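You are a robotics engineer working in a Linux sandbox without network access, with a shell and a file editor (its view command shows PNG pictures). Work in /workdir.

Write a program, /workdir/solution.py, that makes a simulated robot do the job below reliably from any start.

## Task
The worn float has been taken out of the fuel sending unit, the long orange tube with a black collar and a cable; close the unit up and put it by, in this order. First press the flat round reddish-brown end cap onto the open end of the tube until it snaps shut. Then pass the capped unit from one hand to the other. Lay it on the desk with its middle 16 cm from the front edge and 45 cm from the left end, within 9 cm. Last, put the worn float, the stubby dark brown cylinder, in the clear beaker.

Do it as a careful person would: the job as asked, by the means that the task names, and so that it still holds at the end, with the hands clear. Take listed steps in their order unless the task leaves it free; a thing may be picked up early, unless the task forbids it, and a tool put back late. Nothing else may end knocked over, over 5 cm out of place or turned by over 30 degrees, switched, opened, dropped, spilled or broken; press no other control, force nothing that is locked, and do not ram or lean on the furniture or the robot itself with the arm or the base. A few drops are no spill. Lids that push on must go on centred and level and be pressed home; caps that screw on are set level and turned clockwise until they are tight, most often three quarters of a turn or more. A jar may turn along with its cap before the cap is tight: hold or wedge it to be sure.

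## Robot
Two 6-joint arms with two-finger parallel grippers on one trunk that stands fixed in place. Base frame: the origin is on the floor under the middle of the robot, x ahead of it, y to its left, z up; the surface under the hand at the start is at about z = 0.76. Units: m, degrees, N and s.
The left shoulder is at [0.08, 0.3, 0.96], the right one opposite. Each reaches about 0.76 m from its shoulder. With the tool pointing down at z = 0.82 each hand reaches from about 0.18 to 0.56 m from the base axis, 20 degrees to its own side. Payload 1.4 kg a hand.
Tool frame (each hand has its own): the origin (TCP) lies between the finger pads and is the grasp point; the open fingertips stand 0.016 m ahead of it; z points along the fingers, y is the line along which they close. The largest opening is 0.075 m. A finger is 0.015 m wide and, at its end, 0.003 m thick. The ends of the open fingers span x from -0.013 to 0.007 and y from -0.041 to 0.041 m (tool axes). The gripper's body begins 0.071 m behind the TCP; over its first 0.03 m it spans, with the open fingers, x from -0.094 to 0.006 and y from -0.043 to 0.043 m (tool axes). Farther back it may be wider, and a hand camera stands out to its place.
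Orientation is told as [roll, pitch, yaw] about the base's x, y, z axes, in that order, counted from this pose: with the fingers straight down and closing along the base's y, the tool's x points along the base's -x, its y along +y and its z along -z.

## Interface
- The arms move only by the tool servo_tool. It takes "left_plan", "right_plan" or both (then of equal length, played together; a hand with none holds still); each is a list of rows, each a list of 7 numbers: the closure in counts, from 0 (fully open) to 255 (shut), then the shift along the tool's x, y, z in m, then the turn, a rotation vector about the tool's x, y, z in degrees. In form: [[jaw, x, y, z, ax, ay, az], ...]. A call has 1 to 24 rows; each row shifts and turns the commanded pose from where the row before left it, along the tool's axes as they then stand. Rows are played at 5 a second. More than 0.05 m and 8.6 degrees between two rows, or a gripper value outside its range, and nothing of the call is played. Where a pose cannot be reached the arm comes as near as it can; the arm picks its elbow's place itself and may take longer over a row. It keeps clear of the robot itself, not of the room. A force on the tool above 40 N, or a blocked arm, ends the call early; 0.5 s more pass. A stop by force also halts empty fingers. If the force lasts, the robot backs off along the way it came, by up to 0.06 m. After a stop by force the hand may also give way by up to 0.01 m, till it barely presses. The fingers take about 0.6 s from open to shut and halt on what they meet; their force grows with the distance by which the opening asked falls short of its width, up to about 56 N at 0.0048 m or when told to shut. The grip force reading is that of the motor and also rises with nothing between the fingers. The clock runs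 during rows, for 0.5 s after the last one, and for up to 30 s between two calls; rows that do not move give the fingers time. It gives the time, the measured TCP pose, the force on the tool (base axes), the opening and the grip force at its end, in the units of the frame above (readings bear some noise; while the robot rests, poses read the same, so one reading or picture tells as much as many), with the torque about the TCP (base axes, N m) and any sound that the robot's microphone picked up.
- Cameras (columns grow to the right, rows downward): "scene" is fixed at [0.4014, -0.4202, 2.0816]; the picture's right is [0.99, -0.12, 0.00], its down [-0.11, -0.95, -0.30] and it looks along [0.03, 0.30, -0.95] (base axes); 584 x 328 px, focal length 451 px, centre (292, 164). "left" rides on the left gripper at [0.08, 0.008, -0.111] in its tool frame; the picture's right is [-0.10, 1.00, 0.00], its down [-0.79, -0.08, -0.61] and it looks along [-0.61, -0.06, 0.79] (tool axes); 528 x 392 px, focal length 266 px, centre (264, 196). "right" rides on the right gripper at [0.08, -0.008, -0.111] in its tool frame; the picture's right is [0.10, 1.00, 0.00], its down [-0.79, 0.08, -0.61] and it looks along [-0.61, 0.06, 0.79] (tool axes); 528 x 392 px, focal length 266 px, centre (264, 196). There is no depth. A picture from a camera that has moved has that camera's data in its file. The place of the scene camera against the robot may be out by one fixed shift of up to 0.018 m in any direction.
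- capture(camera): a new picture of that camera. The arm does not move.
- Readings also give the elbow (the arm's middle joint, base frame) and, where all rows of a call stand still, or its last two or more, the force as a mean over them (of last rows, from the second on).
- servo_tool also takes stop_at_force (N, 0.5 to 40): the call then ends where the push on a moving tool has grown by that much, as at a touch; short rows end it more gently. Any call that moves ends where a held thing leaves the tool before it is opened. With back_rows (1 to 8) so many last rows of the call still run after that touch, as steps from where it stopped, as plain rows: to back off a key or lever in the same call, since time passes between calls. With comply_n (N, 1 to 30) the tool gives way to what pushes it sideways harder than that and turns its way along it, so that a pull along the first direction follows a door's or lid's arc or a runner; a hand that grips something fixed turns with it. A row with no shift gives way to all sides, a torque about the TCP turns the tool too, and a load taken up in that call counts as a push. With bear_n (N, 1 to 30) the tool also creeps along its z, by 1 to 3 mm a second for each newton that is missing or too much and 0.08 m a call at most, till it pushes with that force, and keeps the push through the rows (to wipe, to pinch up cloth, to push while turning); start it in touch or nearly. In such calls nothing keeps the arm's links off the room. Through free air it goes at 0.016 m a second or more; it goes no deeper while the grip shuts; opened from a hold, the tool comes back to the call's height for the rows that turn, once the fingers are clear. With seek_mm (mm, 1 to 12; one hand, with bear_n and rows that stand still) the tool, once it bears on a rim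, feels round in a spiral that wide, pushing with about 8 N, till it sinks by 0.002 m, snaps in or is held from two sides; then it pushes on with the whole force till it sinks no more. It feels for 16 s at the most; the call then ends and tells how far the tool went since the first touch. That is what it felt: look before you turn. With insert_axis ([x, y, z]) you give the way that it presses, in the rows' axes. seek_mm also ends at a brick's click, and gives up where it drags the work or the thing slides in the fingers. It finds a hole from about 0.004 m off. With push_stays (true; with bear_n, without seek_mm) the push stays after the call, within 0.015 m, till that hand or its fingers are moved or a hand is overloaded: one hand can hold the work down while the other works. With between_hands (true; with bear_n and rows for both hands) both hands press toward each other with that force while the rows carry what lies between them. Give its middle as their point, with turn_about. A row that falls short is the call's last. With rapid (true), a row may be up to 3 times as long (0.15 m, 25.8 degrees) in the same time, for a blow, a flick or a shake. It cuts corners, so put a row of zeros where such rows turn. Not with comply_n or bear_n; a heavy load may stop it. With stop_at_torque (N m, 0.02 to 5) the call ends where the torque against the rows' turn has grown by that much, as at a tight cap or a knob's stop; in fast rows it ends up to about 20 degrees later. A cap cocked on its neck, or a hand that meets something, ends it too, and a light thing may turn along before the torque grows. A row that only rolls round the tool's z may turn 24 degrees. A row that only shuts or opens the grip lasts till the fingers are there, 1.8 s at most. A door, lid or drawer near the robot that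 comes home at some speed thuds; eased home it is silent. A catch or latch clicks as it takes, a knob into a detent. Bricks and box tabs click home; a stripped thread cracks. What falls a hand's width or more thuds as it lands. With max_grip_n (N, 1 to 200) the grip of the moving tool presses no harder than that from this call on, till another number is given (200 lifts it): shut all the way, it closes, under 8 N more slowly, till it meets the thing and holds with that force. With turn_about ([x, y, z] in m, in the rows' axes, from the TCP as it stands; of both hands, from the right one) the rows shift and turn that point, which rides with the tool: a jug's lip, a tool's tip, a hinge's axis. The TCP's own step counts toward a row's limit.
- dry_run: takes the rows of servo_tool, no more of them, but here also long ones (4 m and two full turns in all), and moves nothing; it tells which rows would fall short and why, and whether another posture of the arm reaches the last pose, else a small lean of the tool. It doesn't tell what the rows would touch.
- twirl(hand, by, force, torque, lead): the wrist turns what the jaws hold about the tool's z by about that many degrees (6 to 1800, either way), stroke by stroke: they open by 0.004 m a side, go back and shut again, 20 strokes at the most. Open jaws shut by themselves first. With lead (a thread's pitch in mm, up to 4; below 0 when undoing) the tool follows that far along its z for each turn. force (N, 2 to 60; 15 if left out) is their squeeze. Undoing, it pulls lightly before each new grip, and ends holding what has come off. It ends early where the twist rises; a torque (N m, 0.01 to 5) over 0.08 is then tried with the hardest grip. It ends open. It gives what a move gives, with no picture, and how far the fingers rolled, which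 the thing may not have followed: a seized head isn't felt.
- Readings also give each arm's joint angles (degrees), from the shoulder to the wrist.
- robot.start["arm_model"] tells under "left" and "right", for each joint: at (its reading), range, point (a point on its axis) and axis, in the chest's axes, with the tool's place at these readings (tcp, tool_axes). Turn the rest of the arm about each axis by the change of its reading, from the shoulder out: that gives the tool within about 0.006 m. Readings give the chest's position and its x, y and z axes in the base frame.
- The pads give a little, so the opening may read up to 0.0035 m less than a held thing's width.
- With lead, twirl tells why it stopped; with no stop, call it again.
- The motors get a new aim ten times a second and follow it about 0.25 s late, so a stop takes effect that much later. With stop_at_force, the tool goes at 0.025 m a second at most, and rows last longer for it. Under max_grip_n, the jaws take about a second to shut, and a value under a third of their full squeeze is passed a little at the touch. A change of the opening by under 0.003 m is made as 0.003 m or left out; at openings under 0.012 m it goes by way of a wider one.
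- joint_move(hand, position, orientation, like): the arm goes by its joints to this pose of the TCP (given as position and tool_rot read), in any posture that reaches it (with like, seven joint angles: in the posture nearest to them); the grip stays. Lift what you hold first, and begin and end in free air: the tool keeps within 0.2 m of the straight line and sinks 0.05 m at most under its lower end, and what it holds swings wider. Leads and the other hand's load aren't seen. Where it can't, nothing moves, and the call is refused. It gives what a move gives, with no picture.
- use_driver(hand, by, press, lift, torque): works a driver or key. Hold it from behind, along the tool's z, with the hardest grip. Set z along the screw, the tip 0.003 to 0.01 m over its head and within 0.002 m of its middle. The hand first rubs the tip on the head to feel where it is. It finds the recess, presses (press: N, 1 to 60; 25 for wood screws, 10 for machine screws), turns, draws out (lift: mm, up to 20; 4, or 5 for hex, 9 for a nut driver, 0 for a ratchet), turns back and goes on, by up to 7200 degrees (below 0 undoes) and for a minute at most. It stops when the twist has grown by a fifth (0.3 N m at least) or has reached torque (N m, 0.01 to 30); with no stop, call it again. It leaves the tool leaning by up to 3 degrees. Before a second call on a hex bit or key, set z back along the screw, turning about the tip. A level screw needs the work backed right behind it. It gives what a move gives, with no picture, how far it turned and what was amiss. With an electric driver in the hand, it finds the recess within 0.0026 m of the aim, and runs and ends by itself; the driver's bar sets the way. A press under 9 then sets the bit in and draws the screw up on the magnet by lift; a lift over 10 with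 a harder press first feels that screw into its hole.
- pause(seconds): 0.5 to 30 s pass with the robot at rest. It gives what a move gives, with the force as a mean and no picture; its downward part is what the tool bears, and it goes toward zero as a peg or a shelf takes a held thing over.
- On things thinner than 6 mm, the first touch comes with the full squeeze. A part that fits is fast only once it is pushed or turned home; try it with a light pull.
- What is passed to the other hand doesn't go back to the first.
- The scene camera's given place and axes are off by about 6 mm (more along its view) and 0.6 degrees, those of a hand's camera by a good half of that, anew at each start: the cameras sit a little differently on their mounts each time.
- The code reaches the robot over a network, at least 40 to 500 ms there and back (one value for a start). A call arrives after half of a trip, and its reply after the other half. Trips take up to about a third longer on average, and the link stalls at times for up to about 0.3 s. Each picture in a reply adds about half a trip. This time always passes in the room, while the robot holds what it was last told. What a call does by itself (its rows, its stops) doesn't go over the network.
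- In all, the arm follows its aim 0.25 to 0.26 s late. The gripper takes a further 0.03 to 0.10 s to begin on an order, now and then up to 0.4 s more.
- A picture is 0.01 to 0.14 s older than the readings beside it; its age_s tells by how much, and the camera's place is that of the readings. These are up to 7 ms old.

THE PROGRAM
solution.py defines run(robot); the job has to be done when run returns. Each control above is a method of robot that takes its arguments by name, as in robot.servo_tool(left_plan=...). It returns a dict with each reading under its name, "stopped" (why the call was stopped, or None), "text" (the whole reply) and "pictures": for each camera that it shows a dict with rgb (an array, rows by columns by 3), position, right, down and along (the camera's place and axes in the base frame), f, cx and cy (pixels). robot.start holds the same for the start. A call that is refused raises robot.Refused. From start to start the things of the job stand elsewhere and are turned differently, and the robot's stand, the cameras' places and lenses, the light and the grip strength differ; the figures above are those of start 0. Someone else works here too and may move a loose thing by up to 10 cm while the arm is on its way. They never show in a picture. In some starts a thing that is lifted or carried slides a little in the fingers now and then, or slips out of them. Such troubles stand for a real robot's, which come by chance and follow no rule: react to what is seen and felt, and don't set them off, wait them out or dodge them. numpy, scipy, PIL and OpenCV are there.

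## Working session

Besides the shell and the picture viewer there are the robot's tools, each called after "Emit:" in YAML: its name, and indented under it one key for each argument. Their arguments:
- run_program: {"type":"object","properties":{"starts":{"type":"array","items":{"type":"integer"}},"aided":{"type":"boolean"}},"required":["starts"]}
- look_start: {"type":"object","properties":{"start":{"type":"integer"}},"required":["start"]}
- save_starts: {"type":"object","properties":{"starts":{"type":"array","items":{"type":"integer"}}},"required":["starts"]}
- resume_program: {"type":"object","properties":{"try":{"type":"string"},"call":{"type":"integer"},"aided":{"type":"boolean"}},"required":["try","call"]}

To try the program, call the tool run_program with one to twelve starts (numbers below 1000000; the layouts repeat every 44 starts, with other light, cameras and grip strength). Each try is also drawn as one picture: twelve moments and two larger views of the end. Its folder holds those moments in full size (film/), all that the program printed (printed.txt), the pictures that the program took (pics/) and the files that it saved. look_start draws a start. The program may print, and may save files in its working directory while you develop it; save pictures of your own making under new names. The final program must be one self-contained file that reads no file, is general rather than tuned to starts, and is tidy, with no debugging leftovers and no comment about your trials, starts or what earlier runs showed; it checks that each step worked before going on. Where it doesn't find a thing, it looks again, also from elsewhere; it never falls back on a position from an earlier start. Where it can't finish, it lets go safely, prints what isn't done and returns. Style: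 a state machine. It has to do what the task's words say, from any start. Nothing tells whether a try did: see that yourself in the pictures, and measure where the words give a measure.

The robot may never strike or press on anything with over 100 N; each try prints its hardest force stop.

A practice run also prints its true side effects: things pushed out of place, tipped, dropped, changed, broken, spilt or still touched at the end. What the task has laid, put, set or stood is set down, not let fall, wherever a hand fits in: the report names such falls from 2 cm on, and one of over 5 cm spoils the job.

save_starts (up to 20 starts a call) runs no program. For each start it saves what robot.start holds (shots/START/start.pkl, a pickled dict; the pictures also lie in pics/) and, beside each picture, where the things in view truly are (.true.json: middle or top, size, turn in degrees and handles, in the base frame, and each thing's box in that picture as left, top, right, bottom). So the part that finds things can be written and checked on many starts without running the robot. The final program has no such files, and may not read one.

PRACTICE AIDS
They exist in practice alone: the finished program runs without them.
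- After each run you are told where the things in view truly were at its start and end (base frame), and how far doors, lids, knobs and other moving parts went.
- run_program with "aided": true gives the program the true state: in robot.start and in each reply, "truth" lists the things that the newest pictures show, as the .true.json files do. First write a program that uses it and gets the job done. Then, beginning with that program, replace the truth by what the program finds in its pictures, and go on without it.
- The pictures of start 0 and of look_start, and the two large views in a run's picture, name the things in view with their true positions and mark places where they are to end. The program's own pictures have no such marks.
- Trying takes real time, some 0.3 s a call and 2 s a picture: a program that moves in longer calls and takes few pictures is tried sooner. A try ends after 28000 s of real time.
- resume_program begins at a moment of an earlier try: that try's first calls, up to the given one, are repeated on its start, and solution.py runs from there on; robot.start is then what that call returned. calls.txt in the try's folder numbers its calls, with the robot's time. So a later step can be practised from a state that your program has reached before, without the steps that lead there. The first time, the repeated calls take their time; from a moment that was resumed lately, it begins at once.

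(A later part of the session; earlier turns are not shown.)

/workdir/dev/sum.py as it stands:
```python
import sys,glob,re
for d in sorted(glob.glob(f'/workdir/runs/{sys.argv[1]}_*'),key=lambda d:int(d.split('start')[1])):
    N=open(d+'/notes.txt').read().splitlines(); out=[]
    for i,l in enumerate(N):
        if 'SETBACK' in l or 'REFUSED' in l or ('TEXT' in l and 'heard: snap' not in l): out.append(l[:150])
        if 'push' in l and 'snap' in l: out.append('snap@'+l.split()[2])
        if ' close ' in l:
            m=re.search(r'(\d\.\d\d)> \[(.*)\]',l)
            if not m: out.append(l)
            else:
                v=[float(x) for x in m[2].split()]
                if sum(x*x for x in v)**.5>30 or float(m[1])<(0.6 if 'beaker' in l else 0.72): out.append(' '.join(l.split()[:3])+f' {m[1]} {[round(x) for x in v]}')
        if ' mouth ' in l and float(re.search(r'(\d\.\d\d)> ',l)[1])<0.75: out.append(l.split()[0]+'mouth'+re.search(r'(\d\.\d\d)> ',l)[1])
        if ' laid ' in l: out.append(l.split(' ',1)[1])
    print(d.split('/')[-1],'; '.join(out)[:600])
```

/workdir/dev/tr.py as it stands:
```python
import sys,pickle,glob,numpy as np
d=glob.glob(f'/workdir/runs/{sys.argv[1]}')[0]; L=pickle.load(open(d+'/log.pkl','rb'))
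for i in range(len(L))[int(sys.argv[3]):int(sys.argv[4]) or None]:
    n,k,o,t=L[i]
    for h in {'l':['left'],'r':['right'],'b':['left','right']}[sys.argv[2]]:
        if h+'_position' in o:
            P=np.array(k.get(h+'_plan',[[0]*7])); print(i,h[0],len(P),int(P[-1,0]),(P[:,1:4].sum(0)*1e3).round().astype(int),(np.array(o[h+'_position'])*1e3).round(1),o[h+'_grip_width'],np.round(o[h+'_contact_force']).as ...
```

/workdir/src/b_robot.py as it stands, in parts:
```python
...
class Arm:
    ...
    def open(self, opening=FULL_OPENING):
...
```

Emit:
run_program:
  starts: [220,230,231,232,233,234,235,236,237,238,239,240]

```text
start 220: the program ran to its end; ended at 273 s after 153 calls; force stops 0; side effects: none; picture: runs/049_start220/film.png
truly, at the start (base frame, m): fuel sending unit middle [0.51, 0.187, 0.794], turned -166.0 degrees; desk front top [0.438, -0.315, 0.76], turned -97.0 degrees; old sender float middle [0.344, -0.159, 0.775], turned 79.0 degrees; lab beaker middle [0.477, -0.319, 0.807], turned -64.0 degrees; sender connector middle [0.409, 0.159, 0.767], turned 60.0 degrees; connector latch middle [0.391, 0.151, 0.767], turned to -0.0 degrees (shut 0.0, open 14.0); sender end cap middle [0.467, -0.067, 0.765], turned -97.0 degrees; sender cable middle [0.561, 0.098, 0.782]; fuse holder cap middle [0.682, -0.315, 0.821], turned -97.0 degrees; tester switch middle [0.686, -0.275, 0.814], turned to -10.0 degrees (shut -10.0, open 10.0); fuel gauge tester middle [0.716, -0.267, 0.795], turned -97.0 degrees; fuse dish middle [0.689, -0.41, 0.77], turned -97.0 degrees; one amp fuse middle [0.694, -0.397, 0.767], turned -97.0 degrees; test probe middle [0.631, -0.074, 0.768], turned 101.0 degrees; test probe middle [0.656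, -0.085, 0.768], turned 97.0 degrees; tester battery middle [0.764, -0.227, 0.796], turned -97.0 degrees
truly, at the end (base frame, m): fuel sending unit middle [0.494, 0.059, 0.792], turned 103.0 degrees; desk front top [0.438, -0.315, 0.76], turned -97.0 degrees; old sender float middle [0.468, -0.32, 0.779], turned 50.0 degrees; lab beaker middle [0.476, -0.319, 0.807], turned -62.0 degrees
truly, parts that move: connector latch turns from 0 (shut) to 14 (open) degrees: -0 at the start, -0 to -0 on the way, -0 at the end; tester switch turns from -10 (shut) to 10 (open) degrees: -10 at the start, -10 to -10 on the way, -10 at the end; multimeter dial turns from 0 (shut) to 135 (open) degrees: 0 at the start, 0 to 0 on the way, 0 at the end; fuel gauge needle turns from 0 (shut) to 100 (open) degrees: -0 at the start, -0 to -0 on the way, -0 at the end; keyboard tray slides from 0 (shut) to 280 (open) mm: 0 at the start, 0 to 0 on the way, 0 at the end

start 230: the program ran to its end; ended at 200 s after 136 calls; force stops 0; side effects: none; picture: runs/049_start230/film.png
truly, at the start (base frame, m): fuel sending unit middle [0.487, 0.268, 0.794], turned -154.0 degrees; desk front top [0.517, -0.238, 0.76], turned -85.0 degrees; old sender float middle [0.447, -0.087, 0.775], turned 124.0 degrees; lab beaker middle [0.587, -0.1, 0.807], turned 106.0 degrees; sender connector middle [0.393, 0.22, 0.767], turned 72.0 degrees; connector latch middle [0.377, 0.209, 0.767], turned to -0.0 degrees (shut 0.0, open 14.0); sender cable middle [0.555, 0.191, 0.782]; sender end cap middle [0.496, 0.011, 0.765], turned -85.0 degrees; keyboard tray middle [0.596, -0.111, 0.648], slid to 0.0 (shut 0.0, open 0.28); fuse holder cap middle [0.756, -0.19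, 0.821], turned -85.0 degrees; test probe middle [0.658, 0.037, 0.768], turned 113.0 degrees; tester switch middle [0.752, -0.149, 0.814], turned to -10.0 degrees (shut -10.0, open 10.0); one amp fuse middle [0.779, -0.256, 0.767], turned -90.0 degrees; five amp fuse middle [0.781, -0.28, 0.767], turned -80.0 degrees; fuse dish middle [0.782, -0.281, 0.77], turned -85.0 degrees; smoked five amp fuse middle [0.783, -0.303, 0.767], turned -85.0 degrees
truly, at the end (base frame, m): fuel sending unit middle [0.514, 0.1, 0.794], turned 180.0 degrees; desk front top [0.517, -0.238, 0.76], turned -85.0 degrees; old sender float middle [0.571, -0.104, 0.779], turned 114.0 degrees; lab beaker middle [0.585, -0.101, 0.807], turned 104.0 degrees
truly, parts that move: connector latch turns from 0 (shut) to 14 (open) degrees: -0 at the start, -0 to -0 on the way, -0 at the end; keyboard tray slides from 0 (shut) to 280 (open) mm: 0 at the start, 0 to 0 on the way, 0 at the end; tester switch turns from -10 (shut) to 10 (open) degrees: -10 at the start, -10 to -10 on the way, -10 at the end; multimeter dial turns from 0 (shut) to 135 (open) degrees: 0 at the start, 0 to 0 on the way, 0 at the end

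start 231: the program ran to its end; ended at 177 s after 135 calls; force stops 0; side effects: none; picture: runs/049_start231/film.png
truly, at the start (base frame, m): fuel sending unit middle [0.503, 0.222, 0.794], turned -160.0 degrees; desk front top [0.48, -0.285, 0.76], turned -91.0 degrees; old sender float middle [0.396, -0.092, 0.775], turned 126.0 degrees; lab beaker middle [0.586, -0.28, 0.807], turned -57.0 degrees; sender connector middle [0.404, 0.184, 0.767], turned 66.0 degrees; connector latch middle [0.387, 0.175, 0.767], turned to -0.0 degrees (shut 0.0, open 14.0); sender cable middle [0.562, 0.138, 0.782]; sender end cap middle [0.484, -0.035, 0.765], turned -91.0 degrees; fuse holder cap middle [0.722, -0.261, 0.821], turned -91.0 degrees; tester switch middle [0.723, -0.22, 0.814], turned to -10.0 degrees (shut -10.0, open 10.0); fuse dish middle [0.738, -0.354, 0.77], turned -91.0 degrees; smoked five amp fuse middle [0.738, -0.377, 0.767], turned -91.0 degrees; fuel gauge tester middle [0.752, -0.21, 0.795], turned -91.0 degrees; test probe middle [0.648, -0.026, 0.768], turned 107.0 degrees; test probe middle [0.674, -0.035, 0.768], turned 103.0 degrees; tester battery middle [0.795, -0.165, 0.796], turned -91.0 degrees
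truly, at the end (base frame, m): fuel sending unit middle [0.529, 0.055, 0.795], turned 125.0 degrees; desk front top [0.48, -0.285, 0.76], turned -91.0 degrees; old sender float middle [0.582, -0.282, 0.779], turned 96.0 degrees; lab beaker middle [0.586, -0.28, 0.807], turned -57.0 degrees
truly, parts that move: connector latch turns from 0 (shut) to 14 (open) degrees: -0 at the start, -0 to -0 on the way, -0 at the end; tester switch turns from -10 (shut) to 10 (open) degrees: -10 at the start, -10 to -10 on the way, -10 at the end; multimeter dial turns from 0 (shut) to 135 (open) degrees: 0 at the start, 0 to 0 on the way, 0 at the end; fuel gauge needle turns from 0 (shut) to 100 (open) degrees: -0 at the start, -0 to -0 on the way, -0 at the end; keyboard tray slides from 0 (shut) to 280 (open) mm: 0 at the start, 0 to 0 on the way, 0 at the end

start 232: the program ran to its end; ended at 194 s after 153 calls; force stops 0; side effects: none; picture: runs/049_start232/film.png
truly, at the start (base frame, m): fuel sending unit middle [0.478, 0.24, 0.794], turned -160.0 degrees; desk front top [0.455, -0.266, 0.76], turned -91.0 degrees; old sender float middle [0.448, -0.113, 0.775], turned -164.0 degrees; lab beaker middle [0.566, -0.158, 0.807], turned -85.0 degrees; sender connector middle [0.38, 0.202, 0.767], turned 66.0 degrees; connector latch middle [0.362, 0.193, 0.767], turned to -0.0 degrees (shut 0.0, open 14.0); sender cable middle [0.537, 0.156, 0.782]; fuse holder cap middle [0.697, -0.243, 0.821], turned -91.0 degrees; sender end cap middle [0.459, -0.016, 0.765], turned -91.0 degrees; tester switch middle [0.698, -0.202, 0.814], turned to -10.0 degrees (shut -10.0, open 10.0); fuse dish middle [0.713, -0.336, 0.77], turned -91.0 degrees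; smoked five amp fuse middle [0.713, -0.359, 0.767], turned -91.0 degrees; fuel gauge tester middle [0.727, -0.192, 0.795], turned -91.0 degrees; test probe middle [0.623, -0.008, 0.768], turned 107.0 degrees; test probe middle [0.649, -0.017, 0.768], turned 102.0 degrees; tester battery middle [0.77, -0.147, 0.796], turned -91.0 degrees
truly, at the end (base frame, m): fuel sending unit middle [0.489, 0.085, 0.795], turned -168.0 degrees; desk front top [0.455, -0.266, 0.76], turned -91.0 degrees; old sender float middle [0.561, -0.159, 0.779], turned -174.0 degrees; lab beaker middle [0.566, -0.157, 0.807], turned -84.0 degrees
truly, parts that move: connector latch turns from 0 (shut) to 14 (open) degrees: -0 at the start, -0 to -0 on the way, -0 at the end; tester switch turns from -10 (shut) to 10 (open) degrees: -10 at the start, -10 to -10 on the way, -10 at the end; multimeter dial turns from 0 (shut) to 135 (open) degrees: 0 at the start, 0 to 0 on the way, 0 at the end; caliper slider slides from 0 (shut) to 150 (open) mm: 0 at the start, 0 to 0 on the way, 0 at the end

start 233: the program ran to its end; ended at 170 s after 134 calls; force stops 0; side effects: none; picture: runs/049_start233/film.png
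truly, at the start (base frame, m): fuel sending unit middle [0.449, 0.238, 0.794], turned -158.0 degrees; desk front top [0.447, -0.269, 0.76], turned -89.0 degrees; old sender float middle [0.356, -0.021, 0.775], turned 41.0 degrees; lab beaker middle [0.533, -0.137, 0.807], turned -144.0 degrees; sender connector middle [0.352, 0.195, 0.767], turned 68.0 degrees; connector latch middle [0.335, 0.186, 0.767], turned to -0.0 degrees (shut 0.0, open 14.0); sender cable middle [0.512, 0.156, 0.782]; sender end cap middle [0.441, -0.02, 0.765], turned -89.0 degrees; fuse dish middle [0.709, -0.328, 0.77], turned -89.0 degrees; fuel gauge tester middle [0.716, -0.183, 0.795], turned -89.0 degrees; test probe middle [0.605, -0.004, 0.768], turned 109.0 degrees; test probe middle [0.631, -0.012, 0.768], turned 105.0 degrees; tester battery middle [0.757, -0.137, 0.796], turned -89.0 degrees; black lead plug middle [0.7, 0.039, 0.797], turned -69.0 degrees; red lead plug middle [0.719, 0.007, 0.797], turned -69.0 degrees; multimeter dial middle [0.753, 0.043, 0.801], turned to 0.0 degrees (shut 0.0, open 135.0)
truly, at the end (base frame, m): fuel sending unit middle [0.467, 0.098, 0.795], turned -170.0 degrees; desk front top [0.447, -0.269, 0.76], turned -89.0 degrees; old sender float middle [0.521, -0.144, 0.779], turned 14.0 degrees; lab beaker middle [0.533, -0.137, 0.807], turned -143.0 degrees
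truly, parts that move: connector latch turns from 0 (shut) to 14 (open) degrees: -0 at the start, -0 to -0 on the way, -0 at the end; multimeter dial turns from 0 (shut) to 135 (open) degrees: 0 at the start, 0 to 0 on the way, 0 at the end; fuel gauge needle turns from 0 (shut) to 100 (open) degrees: -0 at the start, -0 to -0 on the way, -0 at the end; tester switch turns from -10 (shut) to 10 (open) degrees: -10 at the start, -10 to -10 on the way, -10 at the end; caliper slider slides from 0 (shut) to 150 (open) mm: 0 at the start, 0 to 0 on the way, 0 at the end

start 234: the program ran to its end; ended at 194 s after 147 calls; force stops 0; side effects: none; picture: runs/049_start234/film.png
truly, at the start (base frame, m): fuel sending unit middle [0.486, 0.15, 0.794], turned -166.0 degrees; desk front top [0.414, -0.352, 0.76], turned -97.0 degrees; old sender float middle [0.355, -0.121, 0.775], turned -58.0 degrees; lab beaker middle [0.423, -0.272, 0.807], turned -75.0 degrees; sender connector middle [0.384, 0.122, 0.767], turned 60.0 degrees; connector latch middle [0.366, 0.114, 0.767], turned to -0.0 degrees (shut 0.0, open 14.0); sender end cap middle [0.442, -0.104, 0.765], turned -97.0 degrees; fuse holder cap middle [0.657, -0.352, 0.821], turned -97.0 degrees; sender cable middle [0.537, 0.06, 0.782]; fuel gauge tester middle [0.692, -0.304, 0.795], turned -97.0 degrees; test probe middle [0.606, -0.111, 0.768], turned 101.0 degrees; test probe middle [0.631, -0.122, 0.768], turned 97.0 degrees; fuse dish middle [0.664, -0.447, 0.77], turned -97.0 degrees; tester battery middle [0.739, -0.264, 0.796], turned -97.0 degrees; red lead plug middle [0.721, -0.116, 0.797], turned -77.0 degrees; black lead plug middle [0.707, -0.082, 0.797], turned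 -77.0 degrees
truly, at the end (base frame, m): fuel sending unit middle [0.499, -0.022, 0.794], turned 91.0 degrees; desk front top [0.414, -0.352, 0.76], turned -97.0 degrees; old sender float middle [0.414, -0.276, 0.779], turned -119.0 degrees; lab beaker middle [0.422, -0.271, 0.807], turned -75.0 degrees
truly, parts that move: connector latch turns from 0 (shut) to 14 (open) degrees: -0 at the start, -0 to -0 on the way, -0 at the end; multimeter dial turns from 0 (shut) to 135 (open) degrees: 0 at the start, 0 to 0 on the way, 0 at the end; tester switch turns from -10 (shut) to 10 (open) degrees: -10 at the start, -10 to -10 on the way, -10 at the end; fuel gauge needle turns from 0 (shut) to 100 (open) degrees: -0 at the start, -0 to -0 on the way, -0 at the end; keyboard tray slides from 0 (shut) to 280 (open) mm: 0 at the start, 0 to 0 on the way, 0 at the end

start 235: the program ran to its end; ended at 213 s after 148 calls; force stops 0; side effects: none; picture: runs/049_start235/film.png
truly, at the start (base frame, m): fuel sending unit middle [0.467, 0.181, 0.794], turned -163.0 degrees; desk front top [0.423, -0.325, 0.76], turned -93.0 degrees; old sender float middle [0.362, -0.251, 0.775], turned 58.0 degrees; lab beaker middle [0.442, -0.309, 0.807], turned -67.0 degrees; sender connector middle [0.367, 0.147, 0.767], turned 63.0 degrees; connector latch middle [0.35, 0.138, 0.767], turned to -0.0 degrees (shut 0.0, open 14.0); sender end cap middle [0.438, -0.075, 0.765], turned -93.0 degrees; sender cable middle [0.523, 0.094, 0.782]; fuse holder cap middle [0.666, -0.311, 0.821], turned -93.0 degrees; tester switch middle [0.668, -0.271, 0.814], turned to -10.0 degrees (shut -10.0, open 10.0); fuel gauge tester middle [0.697, -0.261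, 0.795], turned -93.0 degrees; one amp fuse middle [0.68, -0.38, 0.767], turned -98.0 degrees; five amp fuse middle [0.678, -0.404, 0.767], turned -88.0 degrees; one amp fuse middle [0.683, -0.392, 0.767], turned -93.0 degrees; fuse dish middle [0.678, -0.405, 0.77], turned -93.0 degrees; fifteen amp fuse middle [0.682, -0.416, 0.767], turned -98.0 degrees
truly, at the end (base frame, m): fuel sending unit middle [0.48, 0.024, 0.795], turned 158.0 degrees; old sender float middle [0.44, -0.325, 0.779], turned 60.0 degrees; lab beaker middle [0.442, -0.31, 0.807], turned -69.0 degrees
truly, parts that move: connector latch turns from 0 (shut) to 14 (open) degrees: -0 at the start, -0 to -0 on the way, -0 at the end; tester switch turns from -10 (shut) to 10 (open) degrees: -10 at the start, -10 to -10 on the way, -10 at the end; multimeter dial turns from 0 (shut) to 135 (open) degrees: 0 at the start, 0 to 0 on the way, 0 at the end; fuel gauge needle turns from 0 (shut) to 100 (open) degrees: -0 at the start, -0 to -0 on the way, -0 at the end; caliper slider slides from 0 (shut) to 150 (open) mm: 0 at the start, 0 to 0 on the way, 0 at the end; monitor power key slides from 0 (shut) to 1 (open) mm: -0 at the start, -0 to -0 on the way, -0 at the end

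start 236: the program ran to its end; ended at 239 s after 138 calls; force stops 0; side effects: none; picture: runs/049_start236/film.png
truly, at the start (base frame, m): fuel sending unit middle [0.412, 0.196, 0.794], turned -155.0 degrees; desk front top [0.436, -0.311, 0.76], turned -86.0 degrees; old sender float middle [0.492, -0.116, 0.775], turned 26.0 degrees; lab beaker middle [0.494, -0.293, 0.807], turned -81.0 degrees; sender connector middle [0.317, 0.149, 0.767], turned 71.0 degrees; sender cable middle [0.479, 0.118, 0.782]; sender end cap middle [0.417, -0.061, 0.765], turned -86.0 degrees; fuse holder cap middle [0.675, -0.265, 0.821], turned -86.0 degrees; tester switch middle [0.672, -0.224, 0.814], turned to -10.0 degrees (shut -10.0, open 10.0); fuel gauge tester middle [0.7, -0.211, 0.795], turned -86.0 degrees; fuse dish middle [0.7, -0.356, 0.77], turned -86.0 degrees; test probe middle [0.58, -0.037, 0.768], turned 112.0 degrees; test probe middle [0.606, -0.044, 0.768], turned 108.0 degrees; tester battery middle [0.739, -0.162, 0.796], turned -86.0 degrees; black lead plug middle [0.673, 0.01, 0.797], turned -66.0 degrees; red lead plug middle [0.693, -0.02, 0.797], turned -66.0 degrees
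truly, at the end (base frame, m): fuel sending unit middle [0.428, 0.025, 0.794], turned -165.0 degrees; desk front top [0.436, -0.311, 0.76], turned -86.0 degrees; old sender float middle [0.491, -0.296, 0.779], turned 2.0 degrees; lab beaker middle [0.494, -0.294, 0.807], turned -83.0 degrees
truly, parts that move: tester switch turns from -10 (shut) to 10 (open) degrees: -10 at the start, -10 to -10 on the way, -10 at the end; multimeter dial turns from 0 (shut) to 135 (open) degrees: 0 at the start, 0 to 0 on the way, 0 at the end; connector latch turns from 0 (shut) to 14 (open) degrees: -0 at the start, -0 to -0 on the way, -0 at the end; fuel gauge needle turns from 0 (shut) to 100 (open) degrees: -0 at the start, -0 to -0 on the way, -0 at the end

start 237: the program ran to its end; ended at 211 s after 139 calls; force stops 0; side effects: none; picture: runs/049_start237/film.png
truly, at the start (base frame, m): fuel sending unit middle [0.429, 0.291, 0.794], turned -154.0 degrees; desk front top [0.459, -0.216, 0.76], turned -85.0 degrees; old sender float middle [0.479, -0.117, 0.775], turned -38.0 degrees; lab beaker middle [0.479, -0.213, 0.807], turned -63.0 degrees; sender connector middle [0.335, 0.242, 0.767], turned 72.0 degrees; connector latch middle [0.319, 0.232, 0.767], turned to -0.0 degrees (shut 0.0, open 14.0); sender cable middle [0.497, 0.213, 0.782]; sender end cap middle [0.438, 0.033, 0.765], turned -85.0 degrees; test probe middle [0.6, 0.06, 0.768], turned 113.0 degrees; test probe middle [0.626, 0.053, 0.768], turned 109.0 degrees; tester switch middle [0.695, -0.126, 0.814], turned to -10.0 degrees (shut -10.0, open 10.0); fuse dish middle [0.724, -0.258, 0.77], turned -85.0 degrees; one amp fuse middle [0.722, -0.232, 0.767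], turned -90.0 degrees; one amp fuse middle [0.727, -0.244, 0.767], turned -85.0 degrees; black lead plug middle [0.692, 0.108, 0.797], turned -65.0 degrees; fuel gauge tester middle [0.722, -0.112, 0.795], turned -85.0 degrees
truly, at the end (base frame, m): fuel sending unit middle [0.458, 0.114, 0.795], turned -178.0 degrees; desk front top [0.459, -0.216, 0.76], turned -85.0 degrees; old sender float middle [0.483, -0.21, 0.78], turned -175.0 degrees; lab beaker middle [0.479, -0.214, 0.807], turned -63.0 degrees
truly, parts that move: connector latch turns from 0 (shut) to 14 (open) degrees: -0 at the start, -0 to -0 on the way, -0 at the end; tester switch turns from -10 (shut) to 10 (open) degrees: -10 at the start, -10 to -10 on the way, -10 at the end; multimeter dial turns from 0 (shut) to 135 (open) degrees: 0 at the start, 0 to 0 on the way, 0 at the end; fuel gauge needle turns from 0 (shut) to 100 (open) degrees: -0 at the start, -0 to -0 on the way, -0 at the end

start 238: the program ran to its end; ended at 201 s after 140 calls; force stops 0; side effects: none; picture: runs/049_start238/film.png
truly, at the start (base frame, m): fuel sending unit middle [0.495, 0.219, 0.794], turned -162.0 degrees; desk front top [0.458, -0.286, 0.76], turned -93.0 degrees; old sender float middle [0.381, -0.073, 0.775], turned -108.0 degrees; lab beaker middle [0.392, -0.254, 0.807], turned 63.0 degrees; sender connector middle [0.395, 0.184, 0.767], turned 64.0 degrees; connector latch middle [0.378, 0.175, 0.767], turned to -0.0 degrees (shut 0.0, open 14.0); sender cable middle [0.552, 0.134, 0.782]; sender end cap middle [0.469, -0.037, 0.765], turned -93.0 degrees; fuse holder cap middle [0.701, -0.269, 0.821], turned -93.0 degrees; fuse dish middle [0.715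, -0.363, 0.77], turned -93.0 degrees; fuel gauge tester middle [0.732, -0.219, 0.795], turned -93.0 degrees; test probe middle [0.633, -0.032, 0.768], turned 105.0 degrees; test probe middle [0.659, -0.042, 0.768], turned 101.0 degrees; tester battery middle [0.777, -0.176, 0.796], turned -93.0 degrees
truly, at the end (base frame, m): fuel sending unit middle [0.504, 0.071, 0.795], turned -168.0 degrees; desk front top [0.458, -0.286, 0.76], turned -93.0 degrees; old sender float middle [0.389, -0.253, 0.779], turned -135.0 degrees; lab beaker middle [0.392, -0.254, 0.807], turned 63.0 degrees
truly, parts that move: connector latch turns from 0 (shut) to 14 (open) degrees: -0 at the start, -0 to -0 on the way, -0 at the end; multimeter dial turns from 0 (shut) to 135 (open) degrees: 0 at the start, 0 to 0 on the way, 0 at the end; fuel gauge needle turns from 0 (shut) to 100 (open) degrees: -0 at the start, -0 to -0 on the way, -0 at the end; tester switch turns from -10 (shut) to 10 (open) degrees: -10 at the start, -10 to -10 on the way, -10 at the end; keyboard tray slides from 0 (shut) to 280 (open) mm: 0 at the start, 0 to 0 on the way, 0 at the end

start 239: the program ran to its end; ended at 196 s after 143 calls; force stops 0; side effects: none; picture: runs/049_start239/film.png
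truly, at the start (base frame, m): fuel sending unit middle [0.51, 0.195, 0.794], turned -165.0 degrees; desk front top [0.445, -0.308, 0.76], turned -96.0 degrees; old sender float middle [0.544, -0.116, 0.775], turned 165.0 degrees; lab beaker middle [0.367, -0.165, 0.807], turned 159.0 degrees; sender connector middle [0.409, 0.165, 0.767], turned 61.0 degrees; connector latch middle [0.391, 0.158, 0.767], turned to -0.0 degrees (shut 0.0, open 14.0); sender cable middle [0.562, 0.106, 0.782]; sender end cap middle [0.47, -0.059, 0.765], turned -96.0 degrees; fuel gauge tester middle [0.722, -0.256, 0.795], turned -96.0 degrees; fuse dish middle [0.697, -0.399, 0.77], turned -96.0 degrees; test probe middle [0.634, -0.064, 0.768], turned 102.0 degrees; test probe middle [0.659, -0.076, 0.768], turned 98.0 degrees; red lead plug middle [0.749, -0.068, 0.797], turned -76.0 degrees; black lead plug middle [0.734, -0.034, 0.797], turned -76.0 degrees
truly, at the end (base frame, m): fuel sending unit middle [0.504, 0.012, 0.795], turned 117.0 degrees; desk front top [0.445, -0.308, 0.76], turned -96.0 degrees; old sender float middle [0.358, -0.174, 0.779], turned 149.0 degrees; lab beaker middle [0.366, -0.165, 0.807], turned 160.0 degrees
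truly, parts that move: connector latch turns from 0 (shut) to 14 (open) degrees: -0 at the start, -0 to -0 on the way, -0 at the end; multimeter dial turns from 0 (shut) to 135 (open) degrees: 0 at the start, 0 to 0 on the way, 0 at the end; tester switch turns from -10 (shut) to 10 (open) degrees: -10 at the start, -10 to -10 on the way, -10 at the end; monitor power key slides from 0 (shut) to 1 (open) mm: -0 at the start, -0 to -0 on the way, -0 at the end; fuel gauge needle turns from 0 (shut) to 100 (open) degrees: -0 at the start, -0 to -0 on the way, -0 at the end; keyboard tray slides from 0 (shut) to 280 (open) mm: 0 at the start, 0 to 0 on the way, 0 at the end

start 240: the program ran to its end; ended at 264 s after 239 calls; force stops 0; side effects: none; picture: runs/049_start240/film.png
truly, at the start (base frame, m): fuel sending unit middle [0.45, 0.31, 0.794], turned -153.0 degrees; desk front top [0.495, -0.195, 0.76], turned -83.0 degrees; old sender float middle [0.435, -0.05, 0.775], turned -170.0 degrees; lab beaker middle [0.439, -0.135, 0.807], turned -6.0 degrees; sender connector middle [0.357, 0.259, 0.767], turned 73.0 degrees; keyboard tray middle [0.57, -0.065, 0.648], slid to 0.0 (shut 0.0, open 0.28); fuse holder cap middle [0.732, -0.139, 0.821], turned -83.0 degrees; sender end cap middle [0.466, 0.053, 0.765], turned -83.0 degrees; five amp fuse middle [0.761, -0.228, 0.767], turned -78.0 degrees; fuse dish middle [0.761, -0.229, 0.77], turned -83.0 degrees; one amp fuse middle [0.758, -0.204, 0.767], turned -88.0 degrees; fifteen amp fuse middle [0.766, -0.24, 0.767], turned -88.0 degrees; one amp fuse middle [0.763, -0.216, 0.767], turned -83.0 degrees; fuel gauge tester middle [0.754, -0.084, 0.795], turned -83.0 degrees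; sender cable middle [0.52, 0.235, 0.782]
truly, at the end (base frame, m): fuel sending unit middle [0.479, 0.171, 0.795], turned -176.0 degrees; desk front top [0.495, -0.195, 0.76], turned -83.0 degrees; old sender float middle [0.448, -0.136, 0.779], turned -163.0 degrees; lab beaker middle [0.439, -0.134, 0.807], turned -7.0 degrees; sender end cap middle [0.283, 0.175, 0.78], turned -89.0 degrees
truly, parts that move: keyboard tray slides from 0 (shut) to 280 (open) mm: 0 at the start, 0 to 0 on the way, 0 at the end; multimeter dial turns from 0 (shut) to 135 (open) degrees: 0 at the start, 0 to 0 on the way, 0 at the end; connector latch turns from 0 (shut) to 14 (open) degrees: -0 at the start, -0 to -0 on the way, -0 at the end; fuel gauge needle turns from 0 (shut) to 100 (open) degrees: -0 at the start, -0 to -0 on the way, -0 at the end; tester switch turns from -10 (shut) to 10 (open) degrees: -10 at the start, -10 to -10 on the way, -10 at the end
press_cap: the cap did not snap shut
press_cap: the cap did not snap shut
```

```bash
cd /workdir && python3 dev/sum.py 049 | cut -c1-420
```

```text
049_start220 snap@15; laid [-17.1 26.6 35.7]; [112] close float None None; laid [-17.3 26.6 36.2]
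049_start230 snap@18; laid [-5.4 -6.3 31. ]; laid [-5.4 -6.3 31. ]
049_start231 snap@18; laid [ 9.1 -12. 34.8]; laid [ 9.2 -12. 34.6]
049_start232 snap@15; laid [ 1.2 -6.9 33. ]; laid [ 0.8 -7.1 33.9]
049_start233 snap@21; laid [-7.2 17.9 34.7]; laid [-7.2 17.9 34.7]
049_start234 [10] close cap 0.84 [7, 40, 9]; [47]mouth0.41; snap@18; laid [ 17. -16.7 30.5]; [115] close float 0.97 [8, 41, 6]; laid [ 17.2 -16.9 29.9]
049_start235 snap@18; laid [ 7.8 7.8 31.2]; laid [ 8.4 7.8 30.5]
049_start236 snap@21; laid [-10.2 -7.7 34.8]; laid [-10.3 -7.8 34.7]
049_start237 [10] close cap 0.85 [19, 32, 9]; snap@21; laid [ 1.3 -24.6 37.5]; [112] close float 0.85 [22, 27, 0]; [116] close float 0.67 [2, 5, -4]; laid [ 1.2 -24.7 38.1]
049_start238 snap@15; laid [ 2.4 5.1 30.7]; laid [ 2.3 5.2 30.7]
049_start239 [10] close cap 0.91 [22, 20, 9]; snap@18; laid [ -2.8 -21.4 29.3]; [111] close float 0.94 [28, 17, 0]; laid [ -6.5 -16.2 30.6]
049_start240 [93] SETBACK the cap did not snap shut; [125] SETBACK the cap did not snap shut; snap@15; laid [-8.3 14.4 33.3]; laid [-8.1 14.4 33.2]
```

```bash
cd /workdir && awk '/STATE brace/{f=1} /STATE check_cap/{f=0} f' runs/049_start240/notes.txt | grep -v "cap in right" | sed 's/<\[[^>]*\] \([0-9.]*\)>/<\1>/' | cut -c1-110 | head -90; python3 dev/pv.py '049*' | cut -c1-200
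```

```text
[38] STATE brace_unit
[38] brace <1.00>
[42] STATE line_up_cap
[44] mouth <0.99> moved [ 3.5 22.7 -9.3] off [ 2.8 29.2 60.1] [-4.2 2.2]
[47] mouth <0.93> moved [ 0.6 -1.7 0.7] off [-0.9 -0.6 30.7] [-3.4 3.4]
[47] STATE centre_cap
[54] mouth <0.95> moved [-0.8 -1.3 -0. ] off [-2.8 0.9 5.1] [0.3 2.6]
[58] mouth <0.94> moved [-2. -0.3 -0. ] off [-2.7 0.3 5.5] [0.5 2.6]
[62] mouth <0.91> moved [ 1. 0.7 -0. ] off [3.8 1.3 7.7] [2.1 2.9]
[66] mouth <0.95> moved [-0.4 0.1 0. ] off [0. 0.7 7.3] [0.9 2.7]
[69] mouth <0.94> moved [ 1. 0.9 -0. ] off [2.2 1.3 2.7] [0.8 2.7]
[73] mouth <0.94> moved [0.9 0.6 0. ] off [1.4 0.9 2. ] [0. 2.5]
[76] mouth <0.93> moved [ 1.1 -2.2 -0. ] off [ 1.6 -2.1 1.6] [-0.2 2. ]
[78] STATE press_cap
[78] trimmed 0.004 [0. 0. 0.]
[79] push 3 [470.8 230.1 849.5] [345.5 60.3 982.8]
[81] push 6 [470.2 229.1 849.2] [345.2 59.6 980.6]
[82] push 9 [469.4 228.2 849.2] [344.5 59.8 979. ]
[83] push 12 [468.9 227.6 849.5] [344.1 60.2 978.5]
[84] push 15 [468.1 226.7 849.8] [343.9 60.3 978.2]
[85] push 18 [467.9 225.9 850.2] [343.6 60.6 978.1]
[86] push 21 [467.1 225.1 850.3] [343. 60.7 977.6]
[87] push 24 [466.6 224.1 850.9] [342.6 61. 977.5]
[88] push 27 [466.2 223.7 851.4] [342.5 61.2 977.3]
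[89] push 30 [465.5 222.8 851.4] [341.7 61.9 977.4]
[90] push 33 [465.4 222. 852.1] [341.6 62. 977.2]
[93] SETBACK the cap did not snap shut
[93] STATE line_up_cap
[95] mouth <0.92> moved [6.2 6.5 1.2] off [ 8.1 8.8 74.2] [-0.5 2.3]
[97] mouth <0.86> moved [ 1.3 -0. -1.9] off [ 1. 0.8 29.8] [-0.8 2.4]
[97] STATE centre_cap
[103] mouth <0.95> moved [-0.6 -0.8 -0. ] off [ 0.9 -0. 6.1] [0. 2.1]
[106] mouth <0.89> moved [ 0. -0.9 0. ] off [ 2.5 -1.2 3.1] [0.3 1.7]
[110] mouth <0.93> moved [-0.1 0.1 -0. ] off [1.7 0.3 2.5] [0.3 2.2]
[110] STATE press_cap
[110] trimmed 0.004 [0. 0. 0.]
[111] push 3 [467.9 227.7 847.8] [339.1 58.7 977.6]
[113] push 6 [467.5 226.8 848. ] [339. 59.1 977. ]
[114] push 9 [467.3 225.9 848.2] [338.9 59. 976.1]
[115] push 12 [466.8 225.1 848.3] [338.6 59. 975.1]
[116] push 15 [466. 224. 848.6] [338.2 59.2 974.6]
[117] push 18 [465.6 223.2 849. ] [338.3 59.5 974.4]
[118] push 21 [465.3 222.4 849.5] [338.2 59.6 974.3]
[119] push 24 [464.6 221.4 849.5] [337.9 59.8 974.1]
[120] push 27 [463.8 220.9 850. ] [337.5 60.1 974. ]
[121] push 30 [463.3 219.8 850.5] [337.3 60.1 973.9]
[122] push 33 [463.3 218.6 851.2] [337.2 60.5 974.1]
[125] SETBACK the cap did not snap shut
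[125] STATE line_up_cap
[127] mouth <0.99> moved [ 6.3 4.4 -2.5] off [ 6.7 5.9 68. ] [1.2 0.5]
[130] mouth <0.92> moved [ 0.2 -0.9 0.2] off [-0.7 -0.8 29.1] [-0.5 1.6]
[130] STATE centre_cap
[137] mouth <0.94> moved [ 1.1 -1. -0. ] off [ 2.4 -0.7 5.3] [0.4 1.4]
[141] mouth <0.95> moved [-1.4 -1.3 0. ] off [-1.6 -0.4 4.3] [0.3 1.5]
[145] mouth <0.96> moved [ 0.7 1.4 -0. ] off [0.5 1.2 4.4] [0.6 2. ]
[149] mouth <0.95> moved [-0.3 0.1 -0. ] off [-1. -0. 4.3] [0.1 1.6]
[152] mouth <0.96> moved [ 0.5 -0.7 0. ] off [-0.4 -0.7 2.4] [0. 1.5]
[155] mouth <0.90> moved [-0.1 -1.2 0. ] off [-0.5 -0.6 3.1] [-0.2 1.8]
[159] mouth <0.89> moved [-0.2 -1. 0. ] off [-0.2 0. 3. ] [-0.1 2.1]
[159] STATE press_cap
[159] trimmed 0.004 [0. 0. 0.]
[160] push 3 [465.5 224.5 846.9] [335.5 53.1 971.7]
[162] push 6 [464.8 223.7 847.1] [334.2 54.2 971.5]
[163] push 9 [464.2 222.8 847.5] [333.8 54.6 971.7]
[164] push 12 [463.8 221.9 848.1] [333.5 54.7 971.7]
[165] TEXT ['heard: snap']
[165] push 15 [462.8 220.3 848.8] [332.3 55.7 971.7] heard: snap
ok   049_237 A [-0.2 -2.4 -2.6] B [ 0.4 -0.1 -2.6] C [ 0.4 -0.1 -2.6] 0.99 capmv [ 1.7 -0.7  0.7] mouthmv [ 1.4  2.3 -3.7]
ok   049_234 A [ 2.6 -1.8 -2. ] B [ 0.5  0.4 -2. ] C [ 0.5  0.4 -2. ] 0.88 capmv [ 1.1 -2.8  1.9] mouthmv [ 1.6  0.3 -2.7]
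ok   049_239 A [ 1.4 -1.2 -2.1] B [-0.2 -0.6 -2.2] C [-0.2 -0.6 -2.2] 0.98 capmv [ 0.4 -0.7  1. ] mouthmv [ 0.8  1.  -2.3]
ok   049_238 A [-0.2 -0.9 -2.2] B [ 0.5 -0.4 -2.2] C [ 0.5 -0.4 -2.2] 0.98 capmv [ 0.9 -0.2  0.2] mouthmv [ 0.6  1.2 -3.1]
ok   049_240 A [-3.5 -0.7 -3. ] B [ 0.1 -0.2 -3. ] C [ 0.1 -0.2 -3. ] 0.89 capmv [ 2.1 -0.5  0.4] mouthmv [ 0.7  0.9 -2.8]
ok   049_231 A [-0.9 -0.3 -1.7] B [ 0.6 -0.1 -1.7] C [ 0.6 -0.1 -1.7] 0.99 capmv [-0.4 -1.3 -0. ] mouthmv [ 1.2  1.5 -3.3]
ok   049_233 A [-0.4 -0.1 -2.4] B [-0.  -0.  -2.4] C [-0.  -0.  -2.4] 0.99 capmv [ 1.4 -0.4  0.5] mouthmv [ 0.2  1.7 -4. ]
ok   049_220 A [ 0.3  0.1 -2.2] B [ 0.3  0.3 -2.1] C [ 0.3  0.3 -2.1] 0.95 capmv [ 1.4 -0.7  0.1] mouthmv [ 1.5  1.1 -3.7]
ok   049_235 A [ 2.6  0.1 -2. ] B [ 0.2  0.2 -2. ] C [ 0.2  0.2 -2. ] 0.97 capmv [ 1.2 -1.2  0.8] mouthmv [ 0.6 -0.  -3.5]
ok   049_236 A [ 3.4  0.1 -2.6] B [ 0.6  0.3 -2.5] C [ 0.6  0.3 -2.5] 0.99 capmv [ 1.6 -1.   0.8] mouthmv [ 1.8  0.8 -3.5]
FAIL 049_240 A [-1.6  0.1 -1.4] B [ 0.   1.  -1.4] C [ 0.   1.  -1.4] 0.93 capmv [ 0.8 -3.5  0.8] mouthmv [ 0.7  0.3 -2.5]
ok   049_230 A [-1.8  0.2 -2.4] B [ 0.6 -0.2 -2.4] C [ 0.6 -0.2 -2.4] 0.99 capmv [ 1.1 -1.6  0.5] mouthmv [ 1.   0.9 -3.6]
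ok   049_232 A [-0.4  2.3 -3.3] B [ 0.6  1.  -3.3] C [ 0.6  1.  -3.3] 0.99 capmv [ 0.6 -3.9  2.5] mouthmv [ 1.1  1.9 -2.9]
FAIL 049_240 A [-1.8  2.4 -2.6] B [-0.2  1.7 -2.5] C [-0.2  1.7 -2.5] 0.93 capmv [ 1.  -0.9  0.8] mouthmv [ 0.9  0.3 -1.9]
```

```bash
cd /workdir && ls runs/043_start21/film; grep -v lower runs/043_start21/notes.txt | cut -c1-140 | tail -14; python3 dev/tr.py 043_start21 l 26 46; ls runs | grep "start21$\|start65$"; cat src/x_test.py
```

```text
00_0s.png
01_7s.png
02_13s.png
03_21s.png
04_36s.png
05_41s.png
06_50s.png
07_56s.png
08_69s.png
09_83s.png
10_89s.png
11_99s.png
[19] STATE take_cap
[22] close cap <[406.3 241.6 780.9] [-0.011 0.041 -0.999] 0.79> [-16.1 27. 11.1]
[24] close cap <[407.3 237.4 778.2] [-0.013 0.046 -0.999] 0.82> [ 1. -4.2 -2.7]
[26] close cap <[410.5 232.5 778.1] [-0.019 0.051 -0.999] 0.77> [ 3.2 -4.9 -0.1]
[35] cap in right 0.0439 <[-0.2 -0.1 11.9] [0.625 0.051 0.779] 0.76> was <[ 0.1 -1.8 10.7] [0.642 0.042 0.766] 0.77>
[37] scan unit <[332.3 466.6 798.2] [-0.798 -0.6 -0.063] 0.43>
[37] scan float <[478.3 252.9 790. ] [-0. -0. -1.] 1.22>
[37] scan beaker <[443.5 84.1 854. ] [-0. -0. -1.] 1.20>
[37] STATE take_unit
[40] close unit <[332.4 494.5 798.9] [-0.772 -0.629 -0.095] 0.89> [ 0.1 27.9 0.8]
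[42] close unit <[329.2 494.6 798.6] [-0.768 -0.633 -0.099] 0.88> [-3.2 0. -0.4]
[44] close unit <[327.9 492. 798.6] [-0.771 -0.629 -0.101] 0.94> [-1.2 -2.6 0. ]
[50] SETBACK the unit is stuck fast and would have to be forced
[50] STATE give_up
27 l 1 0 [0 0 0] [221.9 530.6 962.5] 0.075 [ 0 -1  2] [-55  11  96  72  90   0]
28 l 1 0 [0 0 0] [221.9 530.6 962.5] 0.075 [-1  1  1] [-55  11  96  72  90   0]
29 l 1 0 [0 0 0] [221.9 530.6 962.5] 0.075 [1 0 1] [-55  11  96  72  90   0]
30 l 1 0 [0 0 0] [221.9 530.6 962.5] 0.075 [0 1 2] [-55  11  96  72  90   0]
31 l 1 0 [0 0 0] [221.9 530.6 962.5] 0.075 [0 0 1] [-55  11  96  72  90   0]
32 l 1 0 [0 0 0] [221.9 530.6 962.5] 0.075 [0 0 2] [-55  11  96  72  90   0]
33 l 1 0 [0 0 0] [221.9 530.6 962.5] 0.075 [0 0 2] [-55  11  96  72  90   0]
34 l 1 0 [0 0 0] [221.9 530.6 962.5] 0.075 [-1  1  1] [-55  11  96  72  90   0]
36 l 1 0 [0 0 0] [222.  530.6 962.5] 0.075 [0 0 1] [-55  11  96  72  90   0]
38 l 1 0 [0 0 0] [221.9 530.6 962.5] 0.075 [ 0 -1  1] [-55  11  96  72  90   0]
39 l 6 0 [ 68 -89  25] [244.8 422.1 933.9] 0.075 [1 2 1] [-38 -15 128  52  84   0]
41 l 3 0 [-11  19  87] [266.8 451.  855. ] 0.075 [ 1 -1  3] [-40  -3 137  29  84   0]
43 l 2 0 [ 3  2 40] [275.  454.8 815.6] 0.075 [-2  0  2] [-39   5 140  17  84   1]
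45 l 3 0 [ 3 -2 29] [283.1 454.4 788. ] 0.075 [0 0 2] [-38  12 141  10  84   2]
004_start21
021_start21
025_start21
026_start21
027_start21
028_start21
033_start65
034_start65
035_start65
043_start21
def run(robot):
    rig=Rig(robot); L,R=rig.left,rig.right
    def dev(t):
        for a in(L,R): s,r=a.sent.step_to(a.pose); note(t,a.side,s*1e3,r,rig.reading['clock'])
    ways={}
    for arm in (L,R):
        reach = (arm.aim.position - arm.shoulder) * [1, 1, 0]
        unfolded = arm.aim.shifted(max(0.95 - arm.aim.position[2], 0) * UP + unit(reach) * max(0.27 - np.linalg.norm(reach), 0))
        aside = heading(55 * np.sign(arm.shoulder[1]))
        ways[arm] = unfolded, Pose(arm.shoulder * [1, 1, 0] + 0.28 * aside + 0.96 * UP, tool_axes(aside, 0))
    try: rig.move(ways)
    except Setback as e: note(e)
    dev('park'); rig.look()
    R.move(R.aim.shifted([0.05,0.05,0])); dev('moved')
    R.restart_here(); dev('restart')
    R.move(R.aim.shifted([0,0,0.03])); dev('up')
    R.move(R.aim.shifted([0,0,-0.03])); dev('down')
    R.weight=4; R.restart_here(); dev('restart w')
    R.weight=0; R.move(R.aim.shifted([0,0,0.03])); dev('up')
```

View /workdir/runs/043_start21/film.png

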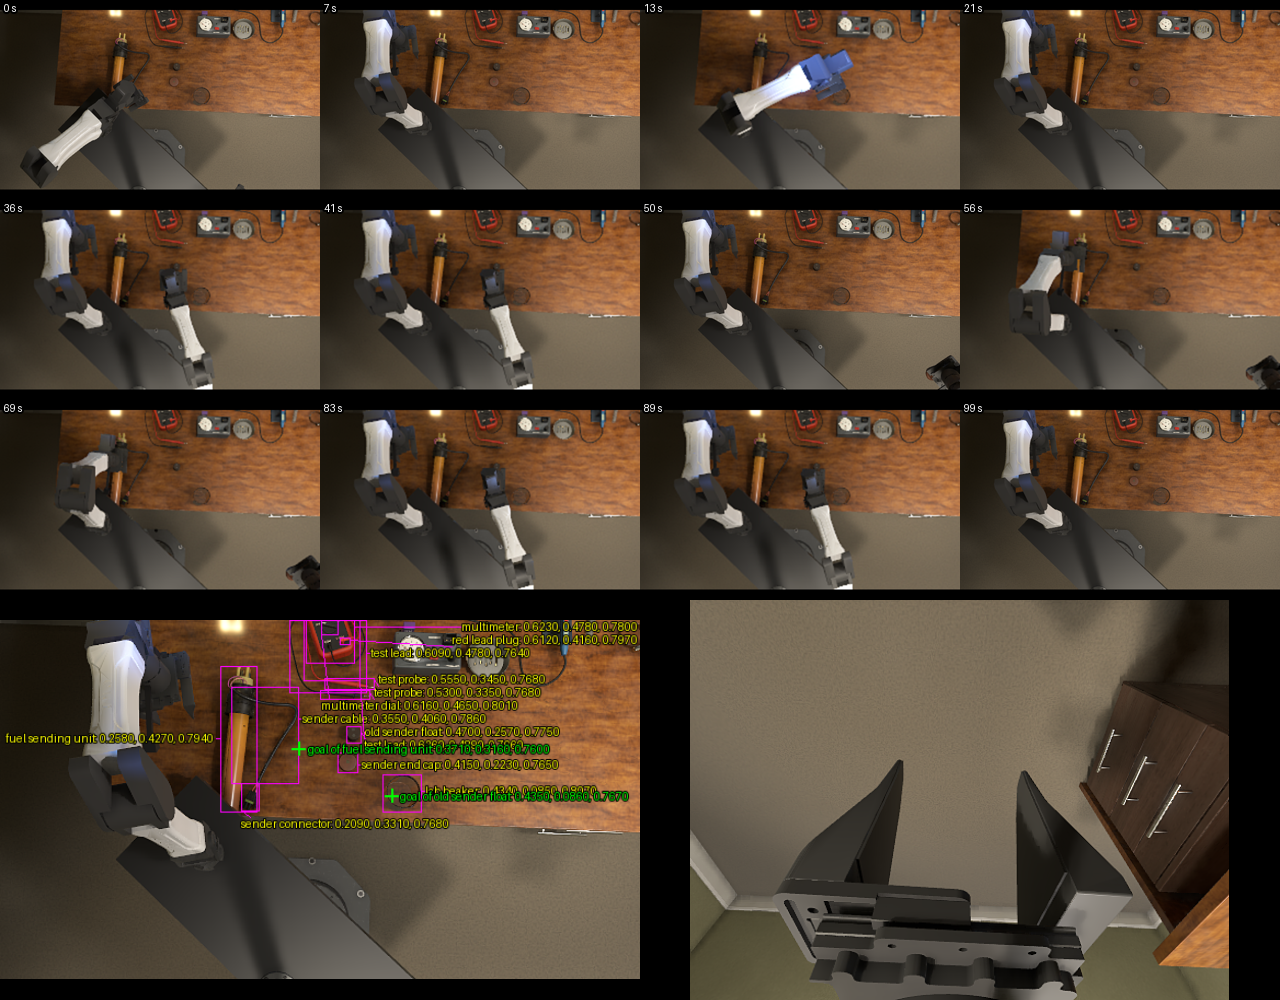

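```bash
cd /workdir && python3 dev/tr.py 043_start21 l 45 54; python3 - <<'E'
import pickle
L=pickle.load(open('/workdir/runs/043_start21/log.pkl','rb'))
print([(i,l[1]['camera'][0]) for i,l in enumerate(L) if l[0]=='capture'])
E
python3 dev/show.py 2 0 0 584 392 1.1 043_start21:22,37,40,44; ls -d runs/03[89]* runs/040* 2>/dev/null; for r in 033_start65 034_start65 035_start65; do echo $r; tail -12 runs/$r/notes.txt | cut -c1-170; done
```

```text
45 l 3 0 [ 3 -2 29] [283.1 454.4 788. ] 0.075 [0 0 2] [-38  12 141  10  84   2]
46 l 1 255 [0 0 0] [282.4 454.3 787.4] 0.0432 [0 0 1] [-38  12 141  10  85   2]
47 l 1 255 [0 0 0] [282.2 454.5 787.4] 0.043 [-1  0  1] [-38  12 141  10  85   2]
48 l 3 255 [-17  -5 -29] [281.9 454.3 791.2] 0.043 [  8   5 -28] [-38  11 140  11  85   2]
49 l 7 255 [14  6 22] [282.2 455.1 787.9] 0.043 [-1 -1 -6] [-38  12 141  10  85   2]
50 l 1 61 [0 0 0] [279.3 452.6 788.1] 0.057 [-1  0 -3] [-38  12 141  11  85   2]
51 l 1 34 [0 0 0] [279.6 452.5 788.5] 0.0651 [-1 -1 -3] [-38  12 140  12  85   2]
52 l 9 34 [ -60   79 -166] [220.2 525.1 959.3] 0.0651 [-4 -6 -3] [-55  10  98  71  90   0]
53 l 1 0 [0 0 0] [220.6 526.2 959.5] 0.0651 [-1 -4 -2] [-55  10  98  72  90   0]
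[(1, 'l'), (2, 'r'), (7, 's'), (9, 'l'), (11, 'l'), (13, 'l'), (15, 'l'), (17, 'l'), (19, 's'), (22, 'r'), (24, 'r'), (26, 'r'), (35, 'r'), (37, 's'), (40, 'l'), (42, 'l'), (44, 'l')]
033_start65
034_start65
[2] mount [ 3.2 1.3 -2.6] 0.7949
[19] scan unit <[383.8 467.5 798.5] [ 0.789 -0.612 -0.06 ] 0.42>
[19] scan cap <[413.6 214.4 769.8] [-0. -0. -1.] 0.46>
[19] scan float <[469.6 248.4 790. ] [-0. -0. -1.] 0.63>
[19] scan beaker <[437.6 82.4 854. ] [-0. -0. -1.] 0.95>
[19] goal [0.348 0.334 0.76 ]
[19] STATE take_cap
[22] close cap <[406. 240. 781.1] [-0.015 0.058 -0.998] 0.88> [-7.6 25.6 11.3]
[24] close cap <[409.6 234.6 777.8] [-0.009 0.056 -0.998] 0.91> [ 3.6 -5.4 -3.3]
[26] close cap <[410.6 232.1 777.8] [-0.018 0.063 -0.998] 0.85> [ 1. -2.5 -0. ]
[36] cap in right 0.0439 <[ 2.8 -0.6 10.9] [0.64 0.05 0.767] 0.90> was <[ 0.9 -1.9 11.2] [0.637 0.051 0.769] 0.85>
[37] STATE take_unit
035_start65
[81] TEXT ['stopped in row 4 (left hand): the force on the tool passed its limit at 43 N (the readings are from after the stop); the commanded pose is now the measured on
[82] SETBACK a move was stopped (stopped in row 4 (left hand): the force on the tool passed its limit at 43 N (the readings are from after the stop); the commanded pose i
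[82] STATE recover
[86] TEXT ['stopped in row 4 (left hand): the force on the tool passed its limit at 42 N (the readings are from after the stop); the commanded pose is now the measured on
[87] SETBACK a move was stopped (stopped in row 4 (left hand): the force on the tool passed its limit at 42 N (the readings are from after the stop); the commanded pose i
[87] STATE recover
[91] TEXT ['stopped in row 4 (left hand): the force on the tool passed its limit at 43 N (the readings are from after the stop); the commanded pose is now the measured on
[92] SETBACK a move was stopped (stopped in row 4 (left hand): the force on the tool passed its limit at 43 N (the readings are from after the stop); the commanded pose i
[92] STATE give_up
[97] lower [-17.7 0.5 -2.1] 0.006 [-3.0, -4.7, 9.6]
[98] lower [-17.6 0.9 -2.6] 0.0115 [-4.5, -6.6, 12.2]
[104] TEXT ['stopped in row 3 (left hand): the force on the tool passed its limit at 43 N (the readings are from after the stop); the commanded pose is now the measured otail: cannot open 'runs/033_start65/notes.txt' for reading: No such file or directory
```

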